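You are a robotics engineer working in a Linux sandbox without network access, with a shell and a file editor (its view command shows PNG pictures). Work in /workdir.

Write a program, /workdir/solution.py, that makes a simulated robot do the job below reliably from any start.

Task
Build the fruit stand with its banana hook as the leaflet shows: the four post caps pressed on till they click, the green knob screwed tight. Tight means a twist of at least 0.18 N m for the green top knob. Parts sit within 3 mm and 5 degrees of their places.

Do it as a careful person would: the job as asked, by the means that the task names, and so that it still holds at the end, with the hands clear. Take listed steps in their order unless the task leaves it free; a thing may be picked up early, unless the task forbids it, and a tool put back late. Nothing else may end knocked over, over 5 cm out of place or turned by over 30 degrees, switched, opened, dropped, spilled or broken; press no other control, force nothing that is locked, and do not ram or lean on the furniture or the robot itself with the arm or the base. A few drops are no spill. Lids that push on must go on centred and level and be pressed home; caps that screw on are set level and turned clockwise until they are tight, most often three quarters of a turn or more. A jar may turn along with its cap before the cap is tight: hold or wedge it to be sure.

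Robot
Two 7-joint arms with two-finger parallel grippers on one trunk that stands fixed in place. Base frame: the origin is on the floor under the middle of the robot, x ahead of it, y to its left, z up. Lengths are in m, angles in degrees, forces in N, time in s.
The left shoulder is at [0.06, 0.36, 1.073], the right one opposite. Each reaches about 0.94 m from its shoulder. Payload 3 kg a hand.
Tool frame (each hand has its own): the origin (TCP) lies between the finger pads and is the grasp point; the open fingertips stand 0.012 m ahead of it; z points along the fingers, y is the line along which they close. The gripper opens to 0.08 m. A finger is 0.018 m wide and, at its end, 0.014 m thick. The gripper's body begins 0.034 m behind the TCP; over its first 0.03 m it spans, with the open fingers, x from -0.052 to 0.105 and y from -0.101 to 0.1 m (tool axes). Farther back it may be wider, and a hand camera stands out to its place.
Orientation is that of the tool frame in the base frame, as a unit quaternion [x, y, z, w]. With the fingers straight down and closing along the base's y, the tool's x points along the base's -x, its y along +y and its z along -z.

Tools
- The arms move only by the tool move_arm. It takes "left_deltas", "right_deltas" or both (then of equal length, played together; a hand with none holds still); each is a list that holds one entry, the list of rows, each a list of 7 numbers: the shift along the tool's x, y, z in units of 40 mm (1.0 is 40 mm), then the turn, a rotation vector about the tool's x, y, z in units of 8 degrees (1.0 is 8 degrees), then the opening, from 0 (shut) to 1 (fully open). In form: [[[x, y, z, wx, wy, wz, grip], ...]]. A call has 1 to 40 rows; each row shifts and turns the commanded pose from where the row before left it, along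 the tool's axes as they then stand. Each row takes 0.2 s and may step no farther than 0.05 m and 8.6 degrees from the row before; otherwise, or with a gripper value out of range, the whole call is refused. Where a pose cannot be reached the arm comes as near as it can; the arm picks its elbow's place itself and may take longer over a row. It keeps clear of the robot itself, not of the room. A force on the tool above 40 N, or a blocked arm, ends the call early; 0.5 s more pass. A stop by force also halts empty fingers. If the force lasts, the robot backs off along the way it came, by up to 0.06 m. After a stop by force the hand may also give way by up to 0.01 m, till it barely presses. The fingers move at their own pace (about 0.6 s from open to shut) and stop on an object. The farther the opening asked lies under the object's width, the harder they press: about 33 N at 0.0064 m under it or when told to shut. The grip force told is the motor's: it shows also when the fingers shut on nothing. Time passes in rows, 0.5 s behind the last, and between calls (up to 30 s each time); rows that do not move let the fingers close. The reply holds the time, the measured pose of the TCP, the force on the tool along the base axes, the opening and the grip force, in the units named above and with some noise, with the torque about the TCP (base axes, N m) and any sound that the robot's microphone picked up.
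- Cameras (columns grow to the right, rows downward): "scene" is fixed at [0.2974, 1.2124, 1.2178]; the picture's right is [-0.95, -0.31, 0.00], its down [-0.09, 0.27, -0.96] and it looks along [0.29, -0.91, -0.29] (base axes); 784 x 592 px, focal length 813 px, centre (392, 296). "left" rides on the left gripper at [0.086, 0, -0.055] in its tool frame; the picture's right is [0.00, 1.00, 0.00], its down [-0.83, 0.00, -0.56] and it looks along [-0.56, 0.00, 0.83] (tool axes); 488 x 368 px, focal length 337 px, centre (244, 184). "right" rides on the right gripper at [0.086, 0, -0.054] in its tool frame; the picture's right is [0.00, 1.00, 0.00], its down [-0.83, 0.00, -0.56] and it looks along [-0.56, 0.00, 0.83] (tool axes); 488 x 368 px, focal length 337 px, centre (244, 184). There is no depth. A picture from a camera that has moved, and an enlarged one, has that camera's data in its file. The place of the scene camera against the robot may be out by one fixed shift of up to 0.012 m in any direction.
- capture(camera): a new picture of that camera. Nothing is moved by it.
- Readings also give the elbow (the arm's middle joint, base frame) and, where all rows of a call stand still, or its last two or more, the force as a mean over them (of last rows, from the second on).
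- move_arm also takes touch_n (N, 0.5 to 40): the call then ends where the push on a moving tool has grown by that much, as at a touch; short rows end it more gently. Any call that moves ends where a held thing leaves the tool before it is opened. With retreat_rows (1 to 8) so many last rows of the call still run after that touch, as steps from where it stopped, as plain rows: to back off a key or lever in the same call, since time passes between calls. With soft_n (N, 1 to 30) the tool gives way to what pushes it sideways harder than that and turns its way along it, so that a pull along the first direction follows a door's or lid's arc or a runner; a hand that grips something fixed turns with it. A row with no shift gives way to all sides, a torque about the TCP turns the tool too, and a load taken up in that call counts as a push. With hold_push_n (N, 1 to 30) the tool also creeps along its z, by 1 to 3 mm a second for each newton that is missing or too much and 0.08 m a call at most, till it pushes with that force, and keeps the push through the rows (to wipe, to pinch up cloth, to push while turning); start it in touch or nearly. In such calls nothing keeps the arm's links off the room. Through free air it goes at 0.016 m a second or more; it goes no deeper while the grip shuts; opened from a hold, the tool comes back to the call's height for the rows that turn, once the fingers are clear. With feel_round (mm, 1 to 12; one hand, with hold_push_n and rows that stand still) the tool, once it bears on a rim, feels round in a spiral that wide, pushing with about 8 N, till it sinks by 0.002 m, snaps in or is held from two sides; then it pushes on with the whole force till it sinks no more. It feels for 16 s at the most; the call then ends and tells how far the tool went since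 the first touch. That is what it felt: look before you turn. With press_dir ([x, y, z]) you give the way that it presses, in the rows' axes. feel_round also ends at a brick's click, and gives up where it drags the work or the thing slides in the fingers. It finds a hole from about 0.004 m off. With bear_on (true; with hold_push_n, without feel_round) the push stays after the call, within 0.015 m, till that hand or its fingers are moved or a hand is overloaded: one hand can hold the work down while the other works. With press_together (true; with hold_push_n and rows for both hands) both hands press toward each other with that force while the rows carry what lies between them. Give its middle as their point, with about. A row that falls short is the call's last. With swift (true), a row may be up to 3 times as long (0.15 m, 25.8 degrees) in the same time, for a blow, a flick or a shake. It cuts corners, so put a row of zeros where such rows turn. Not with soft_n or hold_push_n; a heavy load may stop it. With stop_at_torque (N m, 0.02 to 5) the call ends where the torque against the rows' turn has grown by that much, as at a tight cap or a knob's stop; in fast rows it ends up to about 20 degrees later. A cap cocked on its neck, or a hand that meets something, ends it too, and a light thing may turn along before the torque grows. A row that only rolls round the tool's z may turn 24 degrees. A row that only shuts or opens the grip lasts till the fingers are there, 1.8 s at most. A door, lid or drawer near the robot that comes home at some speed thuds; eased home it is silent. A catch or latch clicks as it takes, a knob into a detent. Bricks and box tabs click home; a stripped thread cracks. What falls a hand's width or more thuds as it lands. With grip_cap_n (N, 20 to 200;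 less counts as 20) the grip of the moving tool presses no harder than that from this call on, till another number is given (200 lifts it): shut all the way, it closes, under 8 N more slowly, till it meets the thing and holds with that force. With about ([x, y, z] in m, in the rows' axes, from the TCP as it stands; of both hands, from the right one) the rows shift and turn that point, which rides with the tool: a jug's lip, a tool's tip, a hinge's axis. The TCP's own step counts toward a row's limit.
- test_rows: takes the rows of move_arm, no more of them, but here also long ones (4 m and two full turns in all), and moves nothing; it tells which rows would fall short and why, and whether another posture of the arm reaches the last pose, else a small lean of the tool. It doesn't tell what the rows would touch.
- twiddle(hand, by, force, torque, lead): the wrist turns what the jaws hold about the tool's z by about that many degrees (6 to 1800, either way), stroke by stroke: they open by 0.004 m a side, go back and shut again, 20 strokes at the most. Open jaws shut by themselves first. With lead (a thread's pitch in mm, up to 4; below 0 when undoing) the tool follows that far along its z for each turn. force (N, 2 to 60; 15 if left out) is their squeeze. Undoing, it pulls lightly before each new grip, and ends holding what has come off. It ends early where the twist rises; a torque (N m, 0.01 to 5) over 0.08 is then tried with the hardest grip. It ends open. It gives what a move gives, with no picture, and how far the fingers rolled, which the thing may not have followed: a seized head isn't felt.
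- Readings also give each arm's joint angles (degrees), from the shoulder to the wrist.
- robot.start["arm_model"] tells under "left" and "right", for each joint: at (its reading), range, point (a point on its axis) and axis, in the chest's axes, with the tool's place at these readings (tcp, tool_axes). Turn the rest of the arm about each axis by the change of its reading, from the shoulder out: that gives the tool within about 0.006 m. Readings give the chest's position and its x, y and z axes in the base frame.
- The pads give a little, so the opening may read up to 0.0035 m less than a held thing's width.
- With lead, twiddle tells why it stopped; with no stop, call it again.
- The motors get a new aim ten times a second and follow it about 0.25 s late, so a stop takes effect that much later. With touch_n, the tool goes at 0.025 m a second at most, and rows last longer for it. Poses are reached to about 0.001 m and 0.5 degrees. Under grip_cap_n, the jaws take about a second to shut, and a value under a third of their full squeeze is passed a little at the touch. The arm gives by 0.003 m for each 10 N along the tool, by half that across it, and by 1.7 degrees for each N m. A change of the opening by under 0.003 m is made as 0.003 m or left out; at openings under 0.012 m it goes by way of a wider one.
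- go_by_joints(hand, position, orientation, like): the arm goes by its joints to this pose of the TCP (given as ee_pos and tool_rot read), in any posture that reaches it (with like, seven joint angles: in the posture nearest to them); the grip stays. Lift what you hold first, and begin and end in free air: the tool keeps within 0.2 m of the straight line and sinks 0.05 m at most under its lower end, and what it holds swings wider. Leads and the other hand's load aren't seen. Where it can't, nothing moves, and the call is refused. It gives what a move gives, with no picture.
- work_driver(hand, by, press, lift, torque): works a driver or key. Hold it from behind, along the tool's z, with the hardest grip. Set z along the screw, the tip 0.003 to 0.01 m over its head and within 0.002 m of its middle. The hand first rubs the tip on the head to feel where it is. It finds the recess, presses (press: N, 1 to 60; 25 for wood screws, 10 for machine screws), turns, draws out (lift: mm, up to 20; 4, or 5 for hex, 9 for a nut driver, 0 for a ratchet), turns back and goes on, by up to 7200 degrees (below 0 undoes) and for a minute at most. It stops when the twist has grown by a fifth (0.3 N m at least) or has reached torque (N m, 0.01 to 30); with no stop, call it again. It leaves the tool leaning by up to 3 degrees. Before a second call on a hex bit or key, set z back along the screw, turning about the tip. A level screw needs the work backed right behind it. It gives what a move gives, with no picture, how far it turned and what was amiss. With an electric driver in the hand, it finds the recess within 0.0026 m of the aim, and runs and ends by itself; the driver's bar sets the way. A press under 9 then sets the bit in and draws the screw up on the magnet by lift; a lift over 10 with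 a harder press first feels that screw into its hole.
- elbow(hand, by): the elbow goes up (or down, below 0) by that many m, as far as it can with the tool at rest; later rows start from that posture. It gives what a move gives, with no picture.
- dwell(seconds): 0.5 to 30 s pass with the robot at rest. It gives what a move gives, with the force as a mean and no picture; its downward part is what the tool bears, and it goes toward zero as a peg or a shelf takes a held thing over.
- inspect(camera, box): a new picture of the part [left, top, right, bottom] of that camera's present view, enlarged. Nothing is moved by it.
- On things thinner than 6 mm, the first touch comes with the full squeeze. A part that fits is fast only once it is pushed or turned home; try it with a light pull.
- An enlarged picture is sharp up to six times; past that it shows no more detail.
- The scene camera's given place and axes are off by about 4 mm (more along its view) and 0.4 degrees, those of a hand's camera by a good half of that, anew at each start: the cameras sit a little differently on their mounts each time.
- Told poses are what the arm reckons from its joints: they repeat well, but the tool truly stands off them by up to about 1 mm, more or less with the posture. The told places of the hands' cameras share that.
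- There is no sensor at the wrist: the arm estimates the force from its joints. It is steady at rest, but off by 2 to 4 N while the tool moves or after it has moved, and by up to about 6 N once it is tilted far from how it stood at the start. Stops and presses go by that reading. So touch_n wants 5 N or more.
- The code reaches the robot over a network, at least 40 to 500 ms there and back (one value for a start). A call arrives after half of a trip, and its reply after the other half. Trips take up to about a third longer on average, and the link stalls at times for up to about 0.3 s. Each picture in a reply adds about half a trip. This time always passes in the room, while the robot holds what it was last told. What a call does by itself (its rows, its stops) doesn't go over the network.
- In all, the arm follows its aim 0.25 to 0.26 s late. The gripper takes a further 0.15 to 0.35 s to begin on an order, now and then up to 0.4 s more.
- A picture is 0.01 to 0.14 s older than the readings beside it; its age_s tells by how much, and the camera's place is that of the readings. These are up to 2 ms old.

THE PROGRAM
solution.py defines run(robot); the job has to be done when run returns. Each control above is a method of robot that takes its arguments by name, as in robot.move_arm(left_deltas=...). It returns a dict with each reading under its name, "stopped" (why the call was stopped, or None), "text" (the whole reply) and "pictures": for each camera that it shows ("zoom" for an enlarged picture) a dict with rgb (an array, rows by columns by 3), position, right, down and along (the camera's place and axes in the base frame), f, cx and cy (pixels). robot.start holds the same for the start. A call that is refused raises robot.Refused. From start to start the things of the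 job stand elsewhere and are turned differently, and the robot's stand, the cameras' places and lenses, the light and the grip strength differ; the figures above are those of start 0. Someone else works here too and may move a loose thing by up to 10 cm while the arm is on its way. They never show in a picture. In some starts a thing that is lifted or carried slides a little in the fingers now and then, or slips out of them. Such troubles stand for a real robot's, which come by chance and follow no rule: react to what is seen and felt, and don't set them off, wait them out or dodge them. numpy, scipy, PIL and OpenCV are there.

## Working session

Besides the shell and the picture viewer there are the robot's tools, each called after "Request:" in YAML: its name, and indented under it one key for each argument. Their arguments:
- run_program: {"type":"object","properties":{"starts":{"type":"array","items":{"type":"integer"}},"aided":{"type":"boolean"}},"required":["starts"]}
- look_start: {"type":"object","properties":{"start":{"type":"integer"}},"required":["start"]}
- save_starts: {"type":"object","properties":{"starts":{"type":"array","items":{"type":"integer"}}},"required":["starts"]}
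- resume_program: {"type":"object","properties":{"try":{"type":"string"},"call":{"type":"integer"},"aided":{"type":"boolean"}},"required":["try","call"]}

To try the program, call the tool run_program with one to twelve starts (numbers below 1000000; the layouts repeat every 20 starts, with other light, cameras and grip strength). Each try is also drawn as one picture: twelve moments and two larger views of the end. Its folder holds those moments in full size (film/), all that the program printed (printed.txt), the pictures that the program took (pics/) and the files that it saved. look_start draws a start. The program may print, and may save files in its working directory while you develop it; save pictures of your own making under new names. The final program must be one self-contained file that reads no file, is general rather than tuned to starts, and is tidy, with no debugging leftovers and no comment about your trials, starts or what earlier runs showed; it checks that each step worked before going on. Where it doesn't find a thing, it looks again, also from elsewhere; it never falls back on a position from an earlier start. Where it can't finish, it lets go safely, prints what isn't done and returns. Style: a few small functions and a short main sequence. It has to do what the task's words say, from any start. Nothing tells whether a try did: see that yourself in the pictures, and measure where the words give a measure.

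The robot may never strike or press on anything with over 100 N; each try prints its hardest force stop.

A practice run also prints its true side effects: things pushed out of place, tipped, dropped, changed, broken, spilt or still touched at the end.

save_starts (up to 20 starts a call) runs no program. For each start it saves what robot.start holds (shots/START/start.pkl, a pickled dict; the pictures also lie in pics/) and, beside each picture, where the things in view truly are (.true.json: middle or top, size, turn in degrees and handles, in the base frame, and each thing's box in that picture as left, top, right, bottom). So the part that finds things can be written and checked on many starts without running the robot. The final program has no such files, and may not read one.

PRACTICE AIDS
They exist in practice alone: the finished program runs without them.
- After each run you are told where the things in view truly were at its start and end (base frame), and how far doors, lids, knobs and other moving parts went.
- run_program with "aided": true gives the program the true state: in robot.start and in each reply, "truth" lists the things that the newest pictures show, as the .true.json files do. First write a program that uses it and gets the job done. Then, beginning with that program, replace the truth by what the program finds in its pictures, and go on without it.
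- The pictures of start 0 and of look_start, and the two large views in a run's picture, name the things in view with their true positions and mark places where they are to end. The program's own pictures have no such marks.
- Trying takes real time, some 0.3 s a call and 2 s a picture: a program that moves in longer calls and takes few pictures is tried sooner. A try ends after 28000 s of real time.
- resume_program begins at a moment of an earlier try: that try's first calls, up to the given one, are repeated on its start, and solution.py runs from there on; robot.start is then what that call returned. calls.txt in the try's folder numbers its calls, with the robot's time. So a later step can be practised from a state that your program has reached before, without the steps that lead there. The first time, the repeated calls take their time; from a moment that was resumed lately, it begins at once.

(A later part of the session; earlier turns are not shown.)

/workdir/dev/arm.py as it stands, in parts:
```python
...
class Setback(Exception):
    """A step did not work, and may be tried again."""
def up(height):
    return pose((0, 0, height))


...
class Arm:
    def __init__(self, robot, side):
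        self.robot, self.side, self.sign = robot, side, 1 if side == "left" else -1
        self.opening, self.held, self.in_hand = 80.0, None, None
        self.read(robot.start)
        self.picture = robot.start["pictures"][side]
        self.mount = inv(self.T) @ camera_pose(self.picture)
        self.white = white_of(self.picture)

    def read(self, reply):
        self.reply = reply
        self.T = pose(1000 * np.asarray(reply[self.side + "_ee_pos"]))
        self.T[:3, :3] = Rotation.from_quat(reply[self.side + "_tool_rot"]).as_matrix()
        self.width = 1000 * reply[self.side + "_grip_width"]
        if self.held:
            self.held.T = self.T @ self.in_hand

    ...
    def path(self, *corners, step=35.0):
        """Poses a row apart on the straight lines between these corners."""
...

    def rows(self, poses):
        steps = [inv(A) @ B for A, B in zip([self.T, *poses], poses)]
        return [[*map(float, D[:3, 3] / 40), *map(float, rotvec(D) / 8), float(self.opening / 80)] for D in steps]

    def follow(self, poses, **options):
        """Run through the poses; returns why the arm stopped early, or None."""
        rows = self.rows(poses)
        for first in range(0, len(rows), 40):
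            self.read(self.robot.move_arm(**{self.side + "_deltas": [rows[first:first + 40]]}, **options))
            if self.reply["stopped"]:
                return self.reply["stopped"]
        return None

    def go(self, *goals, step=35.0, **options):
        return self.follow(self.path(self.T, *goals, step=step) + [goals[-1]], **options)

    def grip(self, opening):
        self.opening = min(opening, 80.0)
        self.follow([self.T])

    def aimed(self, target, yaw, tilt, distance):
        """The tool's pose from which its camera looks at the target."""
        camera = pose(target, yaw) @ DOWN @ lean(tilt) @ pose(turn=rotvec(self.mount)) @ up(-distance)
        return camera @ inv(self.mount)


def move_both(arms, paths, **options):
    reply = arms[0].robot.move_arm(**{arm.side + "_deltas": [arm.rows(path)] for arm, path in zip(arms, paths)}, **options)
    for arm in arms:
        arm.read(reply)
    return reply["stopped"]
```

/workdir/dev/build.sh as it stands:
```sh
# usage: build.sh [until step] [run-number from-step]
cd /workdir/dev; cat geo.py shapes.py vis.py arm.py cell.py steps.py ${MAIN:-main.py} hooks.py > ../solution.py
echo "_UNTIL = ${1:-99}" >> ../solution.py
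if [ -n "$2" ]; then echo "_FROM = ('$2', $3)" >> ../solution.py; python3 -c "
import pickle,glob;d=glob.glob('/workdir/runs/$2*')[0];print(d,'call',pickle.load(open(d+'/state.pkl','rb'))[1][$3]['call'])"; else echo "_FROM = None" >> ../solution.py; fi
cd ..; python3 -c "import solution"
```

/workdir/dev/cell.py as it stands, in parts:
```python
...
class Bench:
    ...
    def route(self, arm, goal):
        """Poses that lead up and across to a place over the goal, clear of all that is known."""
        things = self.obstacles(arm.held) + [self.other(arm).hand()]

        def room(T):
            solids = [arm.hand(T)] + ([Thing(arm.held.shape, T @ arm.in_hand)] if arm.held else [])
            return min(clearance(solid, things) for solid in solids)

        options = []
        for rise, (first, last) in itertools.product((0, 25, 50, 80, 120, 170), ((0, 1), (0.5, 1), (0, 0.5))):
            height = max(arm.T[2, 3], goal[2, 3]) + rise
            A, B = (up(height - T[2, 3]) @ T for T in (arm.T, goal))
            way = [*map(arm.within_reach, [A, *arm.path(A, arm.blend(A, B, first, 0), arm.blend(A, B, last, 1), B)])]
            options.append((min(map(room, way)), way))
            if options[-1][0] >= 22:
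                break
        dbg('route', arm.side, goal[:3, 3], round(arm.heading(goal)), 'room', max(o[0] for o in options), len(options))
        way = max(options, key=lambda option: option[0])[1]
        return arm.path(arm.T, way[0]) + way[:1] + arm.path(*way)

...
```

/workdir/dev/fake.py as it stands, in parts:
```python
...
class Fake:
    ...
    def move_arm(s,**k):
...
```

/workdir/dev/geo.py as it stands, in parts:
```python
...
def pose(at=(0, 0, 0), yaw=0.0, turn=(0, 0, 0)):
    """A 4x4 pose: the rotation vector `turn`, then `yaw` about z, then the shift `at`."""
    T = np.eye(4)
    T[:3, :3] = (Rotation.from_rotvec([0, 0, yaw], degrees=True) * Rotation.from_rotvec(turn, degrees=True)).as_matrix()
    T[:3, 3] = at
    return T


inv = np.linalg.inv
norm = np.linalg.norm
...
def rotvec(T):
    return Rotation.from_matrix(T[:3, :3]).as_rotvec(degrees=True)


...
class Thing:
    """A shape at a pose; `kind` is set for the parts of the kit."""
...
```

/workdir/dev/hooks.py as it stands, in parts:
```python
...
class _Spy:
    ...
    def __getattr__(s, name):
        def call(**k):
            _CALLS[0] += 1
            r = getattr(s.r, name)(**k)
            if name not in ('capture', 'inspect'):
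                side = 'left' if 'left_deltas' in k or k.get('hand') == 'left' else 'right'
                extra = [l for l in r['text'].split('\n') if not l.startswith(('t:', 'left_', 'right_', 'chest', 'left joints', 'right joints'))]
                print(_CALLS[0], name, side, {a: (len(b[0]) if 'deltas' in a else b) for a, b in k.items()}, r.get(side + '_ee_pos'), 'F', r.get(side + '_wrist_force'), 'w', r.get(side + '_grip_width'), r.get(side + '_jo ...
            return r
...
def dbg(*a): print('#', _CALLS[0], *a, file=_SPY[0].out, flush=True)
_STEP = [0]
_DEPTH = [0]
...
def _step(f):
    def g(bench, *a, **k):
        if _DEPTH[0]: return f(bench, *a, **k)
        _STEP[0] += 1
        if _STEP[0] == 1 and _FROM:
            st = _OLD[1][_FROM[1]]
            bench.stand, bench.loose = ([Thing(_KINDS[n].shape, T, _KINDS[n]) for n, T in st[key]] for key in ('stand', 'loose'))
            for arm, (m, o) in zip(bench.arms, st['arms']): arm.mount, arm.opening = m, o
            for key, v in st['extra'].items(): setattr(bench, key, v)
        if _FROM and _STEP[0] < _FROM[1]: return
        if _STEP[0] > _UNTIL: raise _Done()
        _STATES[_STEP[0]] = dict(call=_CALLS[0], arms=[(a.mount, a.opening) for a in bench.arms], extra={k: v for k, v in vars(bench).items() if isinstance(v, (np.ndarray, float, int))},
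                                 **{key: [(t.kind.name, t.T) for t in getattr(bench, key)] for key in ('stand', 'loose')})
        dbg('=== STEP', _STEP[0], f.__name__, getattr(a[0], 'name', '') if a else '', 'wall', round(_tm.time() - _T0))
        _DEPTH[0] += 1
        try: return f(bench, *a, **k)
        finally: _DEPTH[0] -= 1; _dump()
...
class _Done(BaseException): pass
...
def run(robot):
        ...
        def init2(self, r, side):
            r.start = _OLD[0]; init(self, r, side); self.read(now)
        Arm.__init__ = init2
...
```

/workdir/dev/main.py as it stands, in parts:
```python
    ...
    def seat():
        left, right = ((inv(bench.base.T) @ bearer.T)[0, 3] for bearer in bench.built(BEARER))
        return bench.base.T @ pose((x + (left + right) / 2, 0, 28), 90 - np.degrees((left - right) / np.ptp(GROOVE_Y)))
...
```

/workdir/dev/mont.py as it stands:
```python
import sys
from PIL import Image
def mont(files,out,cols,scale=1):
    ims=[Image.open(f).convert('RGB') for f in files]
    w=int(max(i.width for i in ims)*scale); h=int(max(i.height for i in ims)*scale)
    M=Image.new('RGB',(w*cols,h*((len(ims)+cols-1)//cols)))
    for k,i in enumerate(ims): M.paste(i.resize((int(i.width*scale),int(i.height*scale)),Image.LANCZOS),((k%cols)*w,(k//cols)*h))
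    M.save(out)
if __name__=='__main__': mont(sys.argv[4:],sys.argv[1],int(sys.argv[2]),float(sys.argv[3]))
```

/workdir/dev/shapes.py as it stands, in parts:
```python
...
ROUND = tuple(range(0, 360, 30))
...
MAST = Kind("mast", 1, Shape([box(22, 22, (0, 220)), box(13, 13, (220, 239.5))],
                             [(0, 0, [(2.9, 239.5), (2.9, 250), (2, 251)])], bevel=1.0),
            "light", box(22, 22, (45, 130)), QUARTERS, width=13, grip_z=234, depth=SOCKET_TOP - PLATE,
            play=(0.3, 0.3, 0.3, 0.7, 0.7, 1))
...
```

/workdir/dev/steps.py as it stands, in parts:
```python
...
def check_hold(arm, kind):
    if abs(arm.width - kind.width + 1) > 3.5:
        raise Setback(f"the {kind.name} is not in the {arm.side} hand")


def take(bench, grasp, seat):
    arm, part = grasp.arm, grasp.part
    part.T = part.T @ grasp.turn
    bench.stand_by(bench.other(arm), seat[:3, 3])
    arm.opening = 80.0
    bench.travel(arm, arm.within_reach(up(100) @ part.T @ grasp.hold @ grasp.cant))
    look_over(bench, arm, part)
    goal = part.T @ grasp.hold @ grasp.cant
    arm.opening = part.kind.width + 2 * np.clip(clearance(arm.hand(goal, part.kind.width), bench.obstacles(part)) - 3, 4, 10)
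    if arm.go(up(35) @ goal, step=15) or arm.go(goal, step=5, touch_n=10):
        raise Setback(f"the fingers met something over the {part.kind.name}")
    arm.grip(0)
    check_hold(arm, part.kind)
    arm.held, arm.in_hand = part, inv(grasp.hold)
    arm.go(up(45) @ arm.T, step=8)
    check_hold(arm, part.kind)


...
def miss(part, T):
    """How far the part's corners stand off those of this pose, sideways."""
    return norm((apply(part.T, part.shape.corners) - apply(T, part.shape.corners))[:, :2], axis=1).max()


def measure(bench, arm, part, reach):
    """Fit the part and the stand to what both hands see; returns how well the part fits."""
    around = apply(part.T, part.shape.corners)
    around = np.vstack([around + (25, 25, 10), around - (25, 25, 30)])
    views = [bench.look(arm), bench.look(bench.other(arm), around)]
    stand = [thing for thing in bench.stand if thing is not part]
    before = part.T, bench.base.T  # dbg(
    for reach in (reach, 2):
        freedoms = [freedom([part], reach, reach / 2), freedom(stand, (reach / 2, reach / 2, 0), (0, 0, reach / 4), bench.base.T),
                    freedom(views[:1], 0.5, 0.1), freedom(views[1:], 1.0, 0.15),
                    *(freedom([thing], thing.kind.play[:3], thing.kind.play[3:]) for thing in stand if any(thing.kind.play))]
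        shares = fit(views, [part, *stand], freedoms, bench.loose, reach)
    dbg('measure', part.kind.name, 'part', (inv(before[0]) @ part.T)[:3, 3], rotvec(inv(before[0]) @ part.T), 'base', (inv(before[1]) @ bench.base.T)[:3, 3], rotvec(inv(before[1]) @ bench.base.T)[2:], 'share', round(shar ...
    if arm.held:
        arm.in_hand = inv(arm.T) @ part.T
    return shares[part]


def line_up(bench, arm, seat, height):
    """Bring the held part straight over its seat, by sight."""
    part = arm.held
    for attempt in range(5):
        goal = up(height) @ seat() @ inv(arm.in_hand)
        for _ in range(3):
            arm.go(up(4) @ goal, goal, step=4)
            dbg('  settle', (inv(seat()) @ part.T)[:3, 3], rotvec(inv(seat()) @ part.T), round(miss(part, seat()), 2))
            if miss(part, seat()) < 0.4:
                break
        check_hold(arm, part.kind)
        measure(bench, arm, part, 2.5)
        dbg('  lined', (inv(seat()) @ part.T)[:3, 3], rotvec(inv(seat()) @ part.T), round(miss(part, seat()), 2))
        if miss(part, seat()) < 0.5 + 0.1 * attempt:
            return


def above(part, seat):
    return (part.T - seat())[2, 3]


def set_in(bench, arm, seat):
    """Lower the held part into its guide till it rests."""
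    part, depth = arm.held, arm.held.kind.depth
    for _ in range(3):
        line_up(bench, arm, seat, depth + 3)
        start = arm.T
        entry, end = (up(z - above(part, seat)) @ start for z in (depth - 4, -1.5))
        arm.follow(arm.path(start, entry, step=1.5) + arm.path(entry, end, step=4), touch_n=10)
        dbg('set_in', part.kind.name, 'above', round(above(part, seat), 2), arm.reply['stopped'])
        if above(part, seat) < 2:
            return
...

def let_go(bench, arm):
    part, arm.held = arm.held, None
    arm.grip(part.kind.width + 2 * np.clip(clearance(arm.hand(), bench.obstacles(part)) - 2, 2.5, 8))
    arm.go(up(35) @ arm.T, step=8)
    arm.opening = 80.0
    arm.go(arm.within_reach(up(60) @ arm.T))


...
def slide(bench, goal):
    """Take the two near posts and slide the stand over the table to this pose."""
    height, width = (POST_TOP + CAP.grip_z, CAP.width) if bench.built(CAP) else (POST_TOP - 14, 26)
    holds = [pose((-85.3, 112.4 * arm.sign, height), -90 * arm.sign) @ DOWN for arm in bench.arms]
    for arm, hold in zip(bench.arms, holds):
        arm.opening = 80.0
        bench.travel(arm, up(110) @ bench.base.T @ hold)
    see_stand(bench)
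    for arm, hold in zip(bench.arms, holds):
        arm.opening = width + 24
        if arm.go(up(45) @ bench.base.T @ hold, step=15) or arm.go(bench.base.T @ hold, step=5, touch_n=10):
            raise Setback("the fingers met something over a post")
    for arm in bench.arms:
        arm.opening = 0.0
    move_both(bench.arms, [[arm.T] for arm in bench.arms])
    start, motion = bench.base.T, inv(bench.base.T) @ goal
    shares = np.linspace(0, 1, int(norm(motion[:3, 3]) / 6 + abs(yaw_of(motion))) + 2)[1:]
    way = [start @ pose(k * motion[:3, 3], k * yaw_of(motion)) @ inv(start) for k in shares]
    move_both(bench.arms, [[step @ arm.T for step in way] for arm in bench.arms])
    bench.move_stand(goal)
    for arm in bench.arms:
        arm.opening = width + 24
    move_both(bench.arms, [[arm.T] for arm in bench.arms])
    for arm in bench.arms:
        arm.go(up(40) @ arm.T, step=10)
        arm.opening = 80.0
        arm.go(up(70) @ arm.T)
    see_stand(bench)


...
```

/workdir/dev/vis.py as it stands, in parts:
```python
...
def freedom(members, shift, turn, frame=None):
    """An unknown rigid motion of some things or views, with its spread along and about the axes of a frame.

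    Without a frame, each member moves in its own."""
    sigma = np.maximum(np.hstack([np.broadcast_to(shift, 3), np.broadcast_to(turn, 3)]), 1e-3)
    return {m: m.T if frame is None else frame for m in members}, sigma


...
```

View /workdir/pics/m.png

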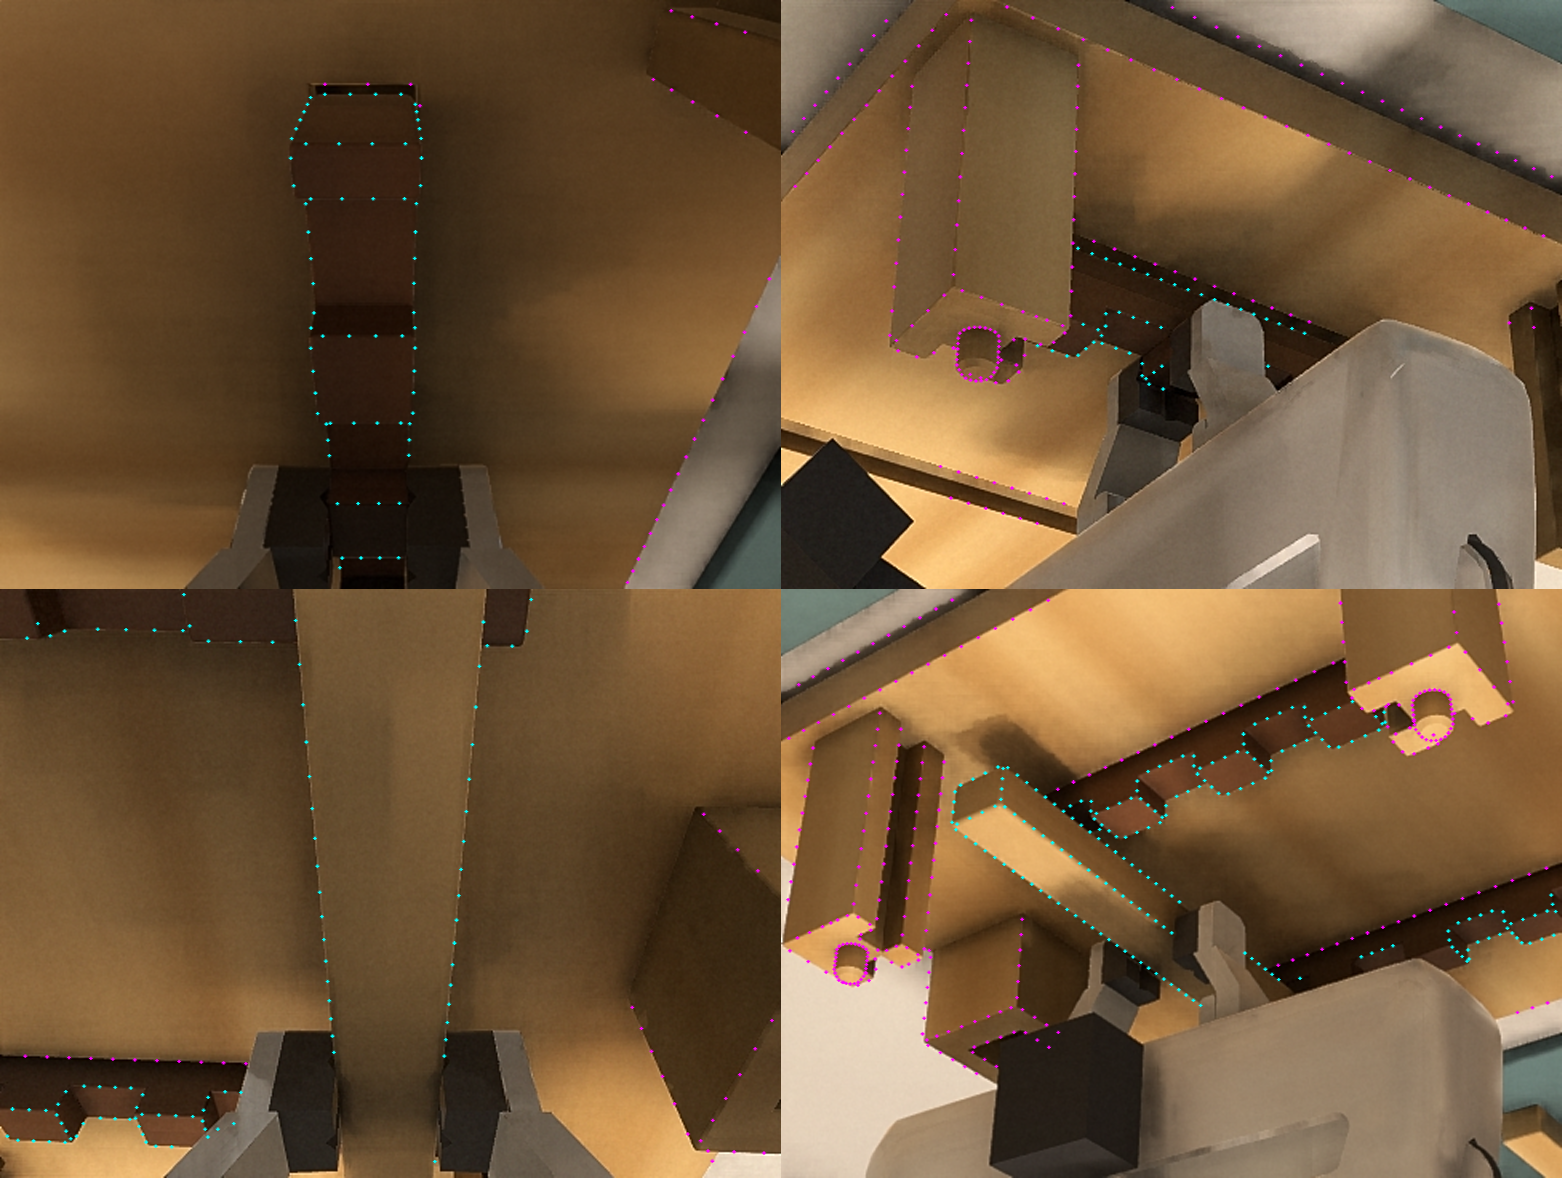

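```bash
cd /workdir/dev; python3 - <<'EOF'
s=open('arm.py').read()
s=s.replace('''        self.read(robot.start)
''','''        self.read(robot.start)
        self.aim = self.T
''')
a=s.index("    def rows"); b=s.index("    def aimed")
s=s[:a]+'''    def rows(self, poses):
        steps = [inv(A) @ B for A, B in zip([self.aim, *poses], poses)]
        return [[*map(float, D[:3, 3] / 40), *map(float, rotvec(D) / 8), float(self.opening / 80)] for D in steps]

    def arrive(self, reply, aim):
        """Take in a reply, and keep track of the commanded pose, from which the next rows count."""
        self.read(reply)
        lag = inv(aim) @ self.T
        share = 1 if reply["stopped"] or norm(lag[:3, 3]) > 3.5 or norm(rotvec(lag)) > 1.2 else 0.2
        dbg('   lag', lag[:3, 3], rotvec(lag)) if norm(lag[:3, 3]) > 1.2 or norm(rotvec(lag)) > 0.6 else 0
        self.aim = aim @ pose(share * lag[:3, 3], turn=share * rotvec(lag))
        return reply["stopped"]

    def follow(self, poses, **options):
        """Run through the poses; returns why the arm stopped early, or None."""
        for first in range(0, len(poses), 40):
            some = poses[first:first + 40]
            if self.arrive(self.robot.move_arm(**{self.side + "_deltas": [self.rows(some)]}, **options), some[-1]):
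                break
        return self.reply["stopped"]

    def go(self, *goals, step=35.0, **options):
        return self.follow(self.path(self.aim, *goals, step=step) + [goals[-1]], **options)

    def grip(self, opening):
        self.opening = min(opening, 80.0)
        self.follow([self.aim])

'''+s[b:]
s=s.replace('''    for arm in arms:
        arm.read(reply)
''','''    for arm, path in zip(arms, paths):
        arm.arrive(reply, path[-1])
''')
open('arm.py','w').write(s)
s=open('cell.py').read()
s=s.replace("return arm.path(arm.T, way[0])","return arm.path(arm.aim, way[0])")
open('cell.py','w').write(s)
s=open('steps.py').read()
s=s.replace("[[arm.T] for arm in bench.arms]","[[arm.aim] for arm in bench.arms]").replace("step @ arm.T for","step @ arm.aim for")
s=s.replace("up(45) @ arm.T","up(45) @ arm.aim").replace("up(35) @ arm.T","up(35) @ arm.aim").replace("up(60) @ arm.T","up(60) @ arm.aim").replace("up(40) @ arm.T","up(40) @ arm.aim").replace("up(70) @ arm.T","up(70) @ arm.aim")
s=s.replace('''    for reach in (reach, 2):
        freedoms = [freedom([part], reach, reach / 2), freedom(stand,''','''    for reach in (reach, 2):
        sway = 0.5 * (part.kind is MAST)
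        own = freedom([part], (reach, 0.6, reach), (sway, reach / 2 * (part.kind.turns != ROUND), 0.2), arm.T) if arm.held else freedom([part], reach, (sway, 0.5, 1))
        freedoms = [own, freedom(stand,''')
a=s.index("def line_up"); b=s.index("def let_go")
s=s[:a]+'''def line_up(bench, arm, seat, height):
    """Bring the held part straight over its seat, by sight."""
    part = arm.held
    for _ in range(4):
        arm.go(up(height) @ seat() @ inv(arm.in_hand), step=4)
        check_hold(arm, part.kind)
        measure(bench, arm, part, 2.5)
        dbg('  lined', (inv(seat()) @ part.T)[:3, 3], rotvec(inv(seat()) @ part.T), round(miss(part, seat()), 2), 'aim', round(miss(Thing(part.shape, arm.aim @ arm.in_hand), seat()), 2))
        if miss(Thing(part.shape, arm.aim @ arm.in_hand), seat()) < 0.8:
            return


def above(part, seat):
    return (part.T - seat())[2, 3]


def set_in(bench, arm, seat):
    """Lower the held part into its guide till it rests."""
    part, depth = arm.held, arm.held.kind.depth
    for _ in range(3):
        line_up(bench, arm, seat, depth + 4)
        start, entry, end = (up(z) @ seat() @ inv(arm.in_hand) for z in (depth + 4, depth - 4, -1))
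        arm.follow(arm.path(arm.aim, up(-1) @ start) + arm.path(up(-1) @ start, entry, step=1.5) + arm.path(entry, end, step=4), touch_n=10)
        dbg('set_in', part.kind.name, 'above', round(above(part, seat), 2), arm.reply['stopped'])
        if above(part, seat) < 2:
            return
        arm.go(start, step=5)
    raise Setback(f"the {part.kind.name} does not go in")


'''+s[b:]
open('steps.py','w').write(s)
s=open('hooks.py').read()
s=s.replace("r.start = _OLD[0]; init(self, r, side); self.read(now)","r.start = _OLD[0]; init(self, r, side); self.read(now); self.aim = self.T")
s=s.replace("r.get(side + '_joint angles'), r['stopped']","r['stopped']")
s=s.replace("        if _STEP[0] > _UNTIL: raise _Done()\n","").replace("        _DEPTH[0] += 1\n","        if _STEP[0] > _UNTIL: raise _Done()\n        _DEPTH[0] += 1\n")
open('hooks.py','w').write(s)
EOF
cat > tr.sh <<'EOF'
# tr.sh run [from call] [to call] : compact trace; V=1 also shows the calls
f=$(ls -d /workdir/runs/$1* | tail -1)/trace.txt
awk -v a=${2:-0} -v b=${3:-99999} '{n=($1=="#")?$2:$1; if(n>=a&&n<=b)print}' $f | sed -e 's/move_arm //; s/_deltas//g; s/  */ /g; s/\[ /[/g; s/ \]/]/g; s/-0\. /0 /g; s/-0\.\]/0]/g' | { if [ -n "$V" ]; then grep -v ' route .* room [23]'; else grep -E '^#|stop|touch:|click|thud|left the|sound|heard' | grep -v ' route .* room [23]' | grep -v ' lag '; fi; } | cut -c1-${W:-200}
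EOF
sh build.sh 15 008 7
```

```text
/workdir/runs/008_start19 call 177
```

Request:
resume_program:
  try: "008_start19"
  call: 177

```text
start 19: the program crashed; ended at 510 s after 138 calls; force stops 0; side effects: none; picture: runs/009_start19/film.png
truly, at the start (base frame, m): bamboo base with posts middle [0.788, 0.02, 0.788], turned -96.0 degrees; long dark board middle [0.867, 0.325, 0.765], turned -90.0 degrees; floor slat middle [0.713, 0.325, 0.755], turned -90.0 degrees; long dark board middle [0.829, 0.325, 0.765], turned -90.0 degrees; floor slat middle [0.669, 0.325, 0.755], turned -90.0 degrees; long dark board middle [0.791, 0.325, 0.765], turned -90.0 degrees; floor slat middle [0.625, 0.325, 0.755], turned -90.0 degrees; long dark board middle [0.753, 0.325, 0.765], turned -90.0 degrees; floor slat middle [0.581, 0.325, 0.755], turned -90.0 degrees; end board with hand slot middle [0.865, -0.235, 0.782], turned -90.0 degrees; notched bearer middle [0.705, -0.165, 0.758], turned -90.0 degrees; end board with hand slot middle [0.825, -0.235, 0.782], turned -90.0 degrees; notched bearer middle [0.705, -0.21, 0.758], turned -90.0 degrees; mast middle [0.845, -0.385, 0.873], turned -90.0 degrees; banana hook arm middle [0.703, -0.265, 0.76], turned -90.0 degrees; green top knob middle [0.615, -0.365, 0.761], turned -90.0 degrees
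truly, at the end (base frame, m): bamboo base with posts middle [0.648, 0.0, 0.788], turned -90.0 degrees; long dark board middle [0.867, 0.325, 0.765], turned -90.0 degrees; floor slat middle [0.572, 0.0, 0.775], turned -90.0 degrees; long dark board middle [0.829, 0.325, 0.765], turned -90.0 degrees; floor slat middle [0.608, 0.0, 0.775], turned -90.0 degrees; long dark board middle [0.791, 0.325, 0.765], turned -90.0 degrees; floor slat middle [0.643, 0.0, 0.775], turned -90.0 degrees; long dark board middle [0.711, 0.001, 0.777], turned -90.0 degrees; floor slat middle [0.68, -0.001, 0.775], turned -90.0 degrees; end board with hand slot middle [0.626, -0.112, 0.794], turned -180.0 degrees; notched bearer middle [0.625, -0.06, 0.764], turned -90.0 degrees; end board with hand slot middle [0.626, 0.112, 0.794], turned 180.0 degrees; notched bearer middle [0.625, 0.06, 0.764], turned -90.0 degrees; banana hook arm middle [0.703, -0.265, 0.76], turned -90.0 degrees; green top knob middle [0.615, -0.365, 0.761], turned -90.0 degrees; dark post cap middle [0.692, -0.335, 0.758], turned -90.0 degrees
slat [-0.49 -0.04  0.15] [ 0.08 -0.22 -0.02]
slat [-0.43 -0.14  0.05] [-0.   -0.07 -0.15]
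slat [-0.29 -0.52  0.05] [ 0.08 -0.08 -0.24]
end board [1.6  0.21 0.06] [ 0.11 -0.2  -0.26]
end board [ 0.35  0.41 -0.22] [-0.02  0.04  0.11]
long board [-0.65  0.02 -0.03] [-0.32 -0.13  0.16]
Traceback (most recent call last):
  File "solution.py", line 995, in run
    try: _run(spy)
         ~~~~^^^^^
  File "solution.py", line 901, in run
    build_in(bench, LONG_BOARD, on(base, (x, 0, z), 90))
    ~~~~~~~~^^^^^^^^^^^^^^^^^^^^^^^^^^^^^^^^^^^^^^^^^^^^
  File "solution.py", line 974, in g
    try: return f(bench, *a, **k)
                ~^^^^^^^^^^^^^^^^
  File "solution.py", line 822, in build_in
    take(bench, grasp, seat())
    ~~~~^^^^^^^^^^^^^^^^^^^^^^
  File "solution.py", line 739, in take
    bench.stand_by(bench.other(arm), seat[:3, 3])
    ~~~~~~~~~~~~~~^^^^^^^^^^^^^^^^^^^^^^^^^^^^^^^
  File "solution.py", line 625, in stand_by
    self.travel(arm, goal)
    ~~~~~~~~~~~^^^^^^^^^^^
  File "solution.py", line 619, in travel
    raise Setback(f"the {arm.side} arm stopped on its way: {stopped}")
<run_path>.Setback: the right arm stopped on its way: stopped in row 7 (right hand): the arm was blocked (forearm on something outside); the commanded pose is now the measured one
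```

```bash
cd /workdir; sh dev/tr.sh 009 | grep -v "look_over\|plan"; V=1 sh dev/tr.sh 009 310; grep -c lag runs/009*/trace.txt; grep lag runs/009*/trace.txt | head -20
```

```text
# 177 === STEP 7 build_in slat wall 200
# 190 measure slat part [1.11 0.19 -1.53] [0. -0.46 0.06] base [0.39 -0.41 0.] [-0.14] share 0.71 0.84
# 193 measure slat part [-0.04 0.15 0.23] [0. 0.15 0.03] base [-0.03 0.39 0.] [0.04] share 0.62 0.81
# 193 lined [0.23 0.01 10.9] [0.16 0.17 0.15] 0.42 aim 0.32
# 194 set_in slat above -0.0 None
# 199 measure slat part [-0.8 -0.34 0.16] [0 -0.14 -0.18] base [0.58 -0.16 0.] [-0.16] share 0.72 0.78
# 199 placed slat [-0.49 -0.04 0.15] [0.08 -0.22 -0.02]
# 199 === STEP 8 build_in slat wall 225
# 212 measure slat part [-0.2 0.38 0.16] [0. -0.24 0.14] base [-0.26 0.28 0.] [0.09] share 0.8 0.73
# 215 measure slat part [0.16 0.19 -0.6] [0 -0.11 0.] base [-0.14 0.08 0.] [0.05] share 0.81 0.7
# 215 lined [0.67 -0.17 10.56] [0.08 -0.27 0.14] 0.81 aim 0.33
# 216 set_in slat above 0.06 None
# 221 measure slat part [-0.19 0.31 -0.01] [0. -0.04 -0.26] base [0.27 0.01 0.] [-0.1] share 0.86 0.65
# 221 placed slat [-0.43 -0.14 0.05] [0 -0.07 -0.15]
# 221 === STEP 9 build_in slat wall 252
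# 234 measure slat part [0.68 0.3 -0.75] [0 -0.32 -0.05] base [-0.11 -0.2 0.] [-0.01] share 0.96 0.7
# 237 measure slat part [-0.14 0.2 0.32] [0 0.29 -0.03] base [-0.06 -0.02 0.] [0.] share 0.94 0.59
# 237 lined [0.13 0.26 11.27] [0.08 0.22 -0.05] 0.37 aim 0.21
# 238 set_in slat above 0.07 None
# 243 measure slat part [-0.33 0.07 -0.02] [0. -0.14 -0.28] base [0.12 -0.05 0.] [-0.08] share 0.98 0.62
# 243 placed slat [-0.29 -0.52 0.05] [0.08 -0.08 -0.24]
# 243 === STEP 10 build_in end board wall 279
# 256 measure end board part [1.94 0. -5.19] [0 0.16 0.15] base [0.38 -1.85 0] [0.04] share 0.74 0.82
# 259 measure end board part [-0.11 -0.05 -0.28] [0 -0.04 0.01] base [-0.08 -0.04 0] [-0.05] share 0.86 0.84
# 259 lined [-0.25 0.38 72.74] [-0.11 0.01 0.21] 0.84 aim 0.28
# 260 set_in end board above 0.74 None
# 265 measure end board part [1.33 -0.11 -0.68] [0 -0.09 0.1] base [0.38 0.52 0] [0.34] share 0.98 0.86
# 265 placed end board [1.6 0.21 0.06] [0.11 -0.2 -0.26]
# 265 === STEP 11 build_in end board wall 312
# 278 measure end board part [6.31 0.11 1.18] [-0.01 -0.12 0.1] base [-0.93 0.69 0] [-0.16] share 0.71 0.95
# 281 measure end board part [0.06 -0.04 -0.48] [0. 0.08 -0.03] base [-0.23 0.23 0.] [-0.01] share 0.71 0.92
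# 281 lined [0.39 -0.67 72.66] [-0.02 0.05 0.18] 1.0 aim 0.56
# 282 set_in end board above 0.26 None
# 287 measure end board part [-0.32 0.22 -0.49] [0. -0.01 -0.12] base [0.2 -0.06 0] [-0.05] share 0.9 0.91
# 287 placed end board [0.35 0.41 -0.22] [-0.02 0.04 0.11]
# 287 === STEP 12 build_in long board wall 345
# 300 measure long board part [-1.81 0.02 1.6] [0. -0.45 0.06] base [0.88 0.75 0] [0.12] share 0.82 0.8
# 303 measure long board part [-0.22 0.07 0.01] [0 0.12 -0.08] base [0.04 -0.17 0] [-0.03] share 0.8 0.84
# 303 lined [0.03 -0.39 73.02] [0.16 -0.01 -0.23] 0.91 aim 0.19
304 left {'left': 23, 'touch_n': 10} [0.7117, 0.0035, 0.8628] F [-1.4, -0.5, 1.3] w 0.007 stopped in row 8 (left hand): the force on the tool changed by as much as was asked; the commanded pose now li
# 304 set_in long board above 69.42 stopped in row 8 (left hand): the force on the tool changed by as much as was asked; the commanded pose now lies on the row's line, as far along as the tool got
# 308 measure long board part [0.11 0.1 -0.44] [0. 0.12 0.02] base [-0.01 0.1 0] [0.03] share 0.71 0.83
# 308 lined [0.39 0.2 72.97] [-0.32 0.11 -0.08] 0.71 aim 0.23
# 309 set_in long board above 1.07 None
# 314 measure long board part [-0.01 0.55 -1.1] [0 -0.08 0.04] base [-0.83 0.02 0] [-0.2] share 0.83 0.78
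# 314 placed long board [-0.65 0.02 -0.03] [-0.32 -0.13 0.16]
# 314 === STEP 13 build_in long board wall 388
315 right {'right': 7} [0.3758, -0.2729, 1.0308] F [1.0, -2.3, 0.1] w 0.0795 stopped in row 7 (right hand): the arm was blocked (forearm on something outside); the commanded pose is now the measured o
310 left {'left': 1} [0.7107, 0.0027, 0.7949] F [-2.5, -0.3, 1.6] w 0.0128 
# 310 lag [-0.56 -0.79 -1.66] [-0.26 0.04 -0.02]
311 left {'left': 6} [0.7117, 0.0031, 0.8276] F [-1.1, -0.8, -0.4] w 0.013 
312 left {'left': 3} [0.7113, 0.003, 0.8883] F [-1.6, -0.3, 1.3] w 0.0798 
# 314 measure long board part [-0.01 0.55 -1.1] [0 -0.08 0.04] base [-0.83 0.02 0] [-0.2] share 0.83 0.78
# 314 placed long board [-0.65 0.02 -0.03] [-0.32 -0.13 0.16]
# 314 === STEP 13 build_in long board wall 388
# 314 plan long board left [790.87 325.9 748.32] hold [0. 0. 35.] [0. 0 180.] cant [0. 0. 0.] heads -90.0 -90.0 cost 21.5
315 right {'right': 7} [0.3758, -0.2729, 1.0308] F [1.0, -2.3, 0.1] w 0.0795 stopped in row 7 (right hand): the arm was blocked (forearm on something outside); the commanded pose is now the measured o
# 315 lag [-10.36 -17.88 6.23] [0.03 0.29 0.19]
18
# 187    lag [1.16 0.22 0.6 ] [-0.08  0.24 -0.09]
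# 216    lag [-0.21  0.79 -1.05] [-0.    0.02 -0.14]
# 238    lag [ 0.09  0.57 -1.07] [ 0.08 -0.05 -0.12]
# 260    lag [ 0.14  0.71 -1.74] [-0.11 -0.11  0.02]
# 261    lag [ 0.11  0.47 -1.29] [-0.09 -0.09  0.01]
# 262    lag [0.5  0.17 1.27] [-0.07 -0.07  0.01]
# 266    lag [ 4.96  3.14 -2.78] [-0.34  0.1   0.13]
# 267    lag [ 5.08  3.88 -2.08] [0.07 0.14 0.05]
# 268    lag [0.55 1.07 0.82] [ 0.03 -0.04 -0.16]
# 269    lag [-0.33  0.33  1.13] [-0.24  0.05 -0.09]
# 282    lag [-1.01  0.09 -1.15] [-0.01  0.05 -0.18]
# 283    lag [-0.72  0.17 -1.04] [-0.01  0.04 -0.15]
# 288    lag [ 0.77 -0.36 -0.98] [-0.32 -0.13 -0.05]
# 297    lag [ 1.16  0.3  -0.3 ] [-0.   -0.32  0.11]
# 304    lag [ -0.39   0.19 -70.42] [ 0.16  0.01 -0.34]
# 309    lag [-0.95 -0.5  -2.07] [-0.32  0.05  0.08]
# 310    lag [-0.56 -0.79 -1.66] [-0.26  0.04 -0.02]
# 315    lag [-10.36 -17.88   6.23] [0.03 0.29 0.19]
```

View /workdir/runs/009_start19/film.png

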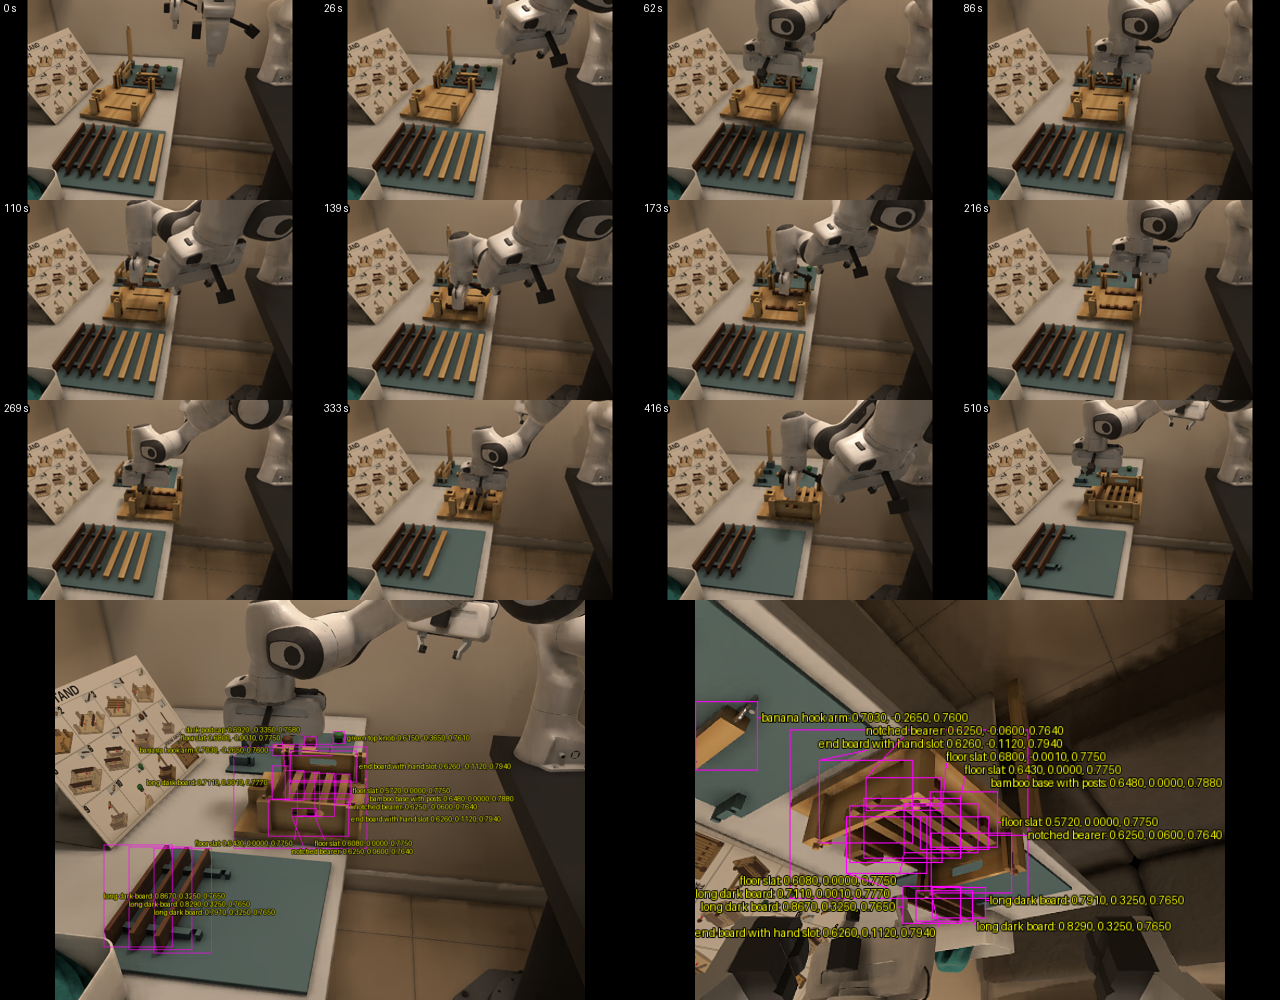

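```bash
cd /workdir; ls runs/009*/film; V=1 sh dev/tr.sh 009 265 268; python3 - <<'EOF'
import pickle,numpy as np
s=pickle.load(open('shots/19/start.pkl','rb'))
print(s['arm_model']['right'])
print({k:v for k,v in s['pictures']['scene'].items() if k!='rgb'})
EOF
python3 dev/mont.py pics/m.png 2 1 $(ls runs/009*/film/* | tail -2) shots/19/pics/000_scene.png shots/3/pics/000_scene.png
```

```text
00_0s.png
01_26s.png
02_62s.png
03_86s.png
04_110s.png
05_139s.png
06_173s.png
07_216s.png
08_269s.png
09_333s.png
10_416s.png
11_510s.png
# 265 measure end board part [1.33 -0.11 -0.68] [0 -0.09 0.1] base [0.38 0.52 0] [0.34] share 0.98 0.86
# 265 placed end board [1.6 0.21 0.06] [0.11 -0.2 -0.26]
# 265 === STEP 11 build_in end board wall 312
# 265 plan end board right [864.67 -235.38 747.19] hold [-15. 0. 63.] [0. -8. 0.] cant [3. 0. 0.] heads 90.0 0.0 cost 26.2
266 left {'left': 9} [0.4335, 0.1683, 1.0309] F [-1.5, -1.2, -0.8] w 0.08 left hand out of reach, approached as far as the arm can: row 9 (row 9: the arm would meet the other arm; short by 0.007 m and
# 266 lag [4.96 3.14 -2.78] [-0.34 0.1 0.13]
267 left {'left': 2} [0.4342, 0.1686, 1.0302] F [-0.9, -1.7, -0.8] w 0.08 left hand out of reach, approached as far as the arm can: row 1 (row 1: the arm would meet the other arm; short by 0.007 m and
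# 267 lag [5.08 3.88 -2.08] [0.07 0.14 0.05]
268 right {'right': 19} [0.8637, -0.2508, 1.0002] F [0.5, 0.5, 0.2] w 0.08 
# 268 lag [0.55 1.07 0.82] [0.03 -0.04 -0.16]
{'at': [14.93, 0.39, 4.21, 120.91, -0.04, 58.74, 19.16], 'range': [[-164.0, 164.0], [-99.0, 99.0], [-164.0, 164.0], [6.0, 174.0], [-164.0, 164.0], [-33.0, 179.0], [-209.0, 119.0]], 'point': [[0.06, -0.36, 0.0], [0.06, -0.36, 0.0], [0.0621, -0.3594, 0.316], [0.14, -0.3324, 0.3154], [0.4905, -0.2107, 0.1864], [0.4905, -0.2107, 0.1864], [0.5735, -0.1818, 0.0794]], 'axis': [[0.0, 0.0, 1.0], [-0.2577, 0.9662, 0.0], [0.0066, 0.0018, 1.0], [-0.328, 0.9447, 0.0005], [0.8071, 0.2805, -0.5195], [-0.3283, 0.9446, -0.0001], [-0.0007, -0.0003, -1.0]], 'slides': [False, False, False, False, False, False, False], 'tcp': [0.5734, -0.1818, -0.0206], 'tool_axes': [[-1.0, -0.0001, 0.0007], [-0.0001, 1.0, -0.0003], [-0.0007, -0.0003, -1.0]]}
{'position': array([0.5111, 0.8585, 1.2841]), 'right': array([-0.9897, -0.1435,  0.    ]), 'down': array([-0.0733,  0.5054, -0.8598]), 'along': array([ 0.1234, -0.8509, -0.5107]), 'f': 685.2, 'cx': 392.0, 'cy': 296.0, 'age_s': 0.075}
```

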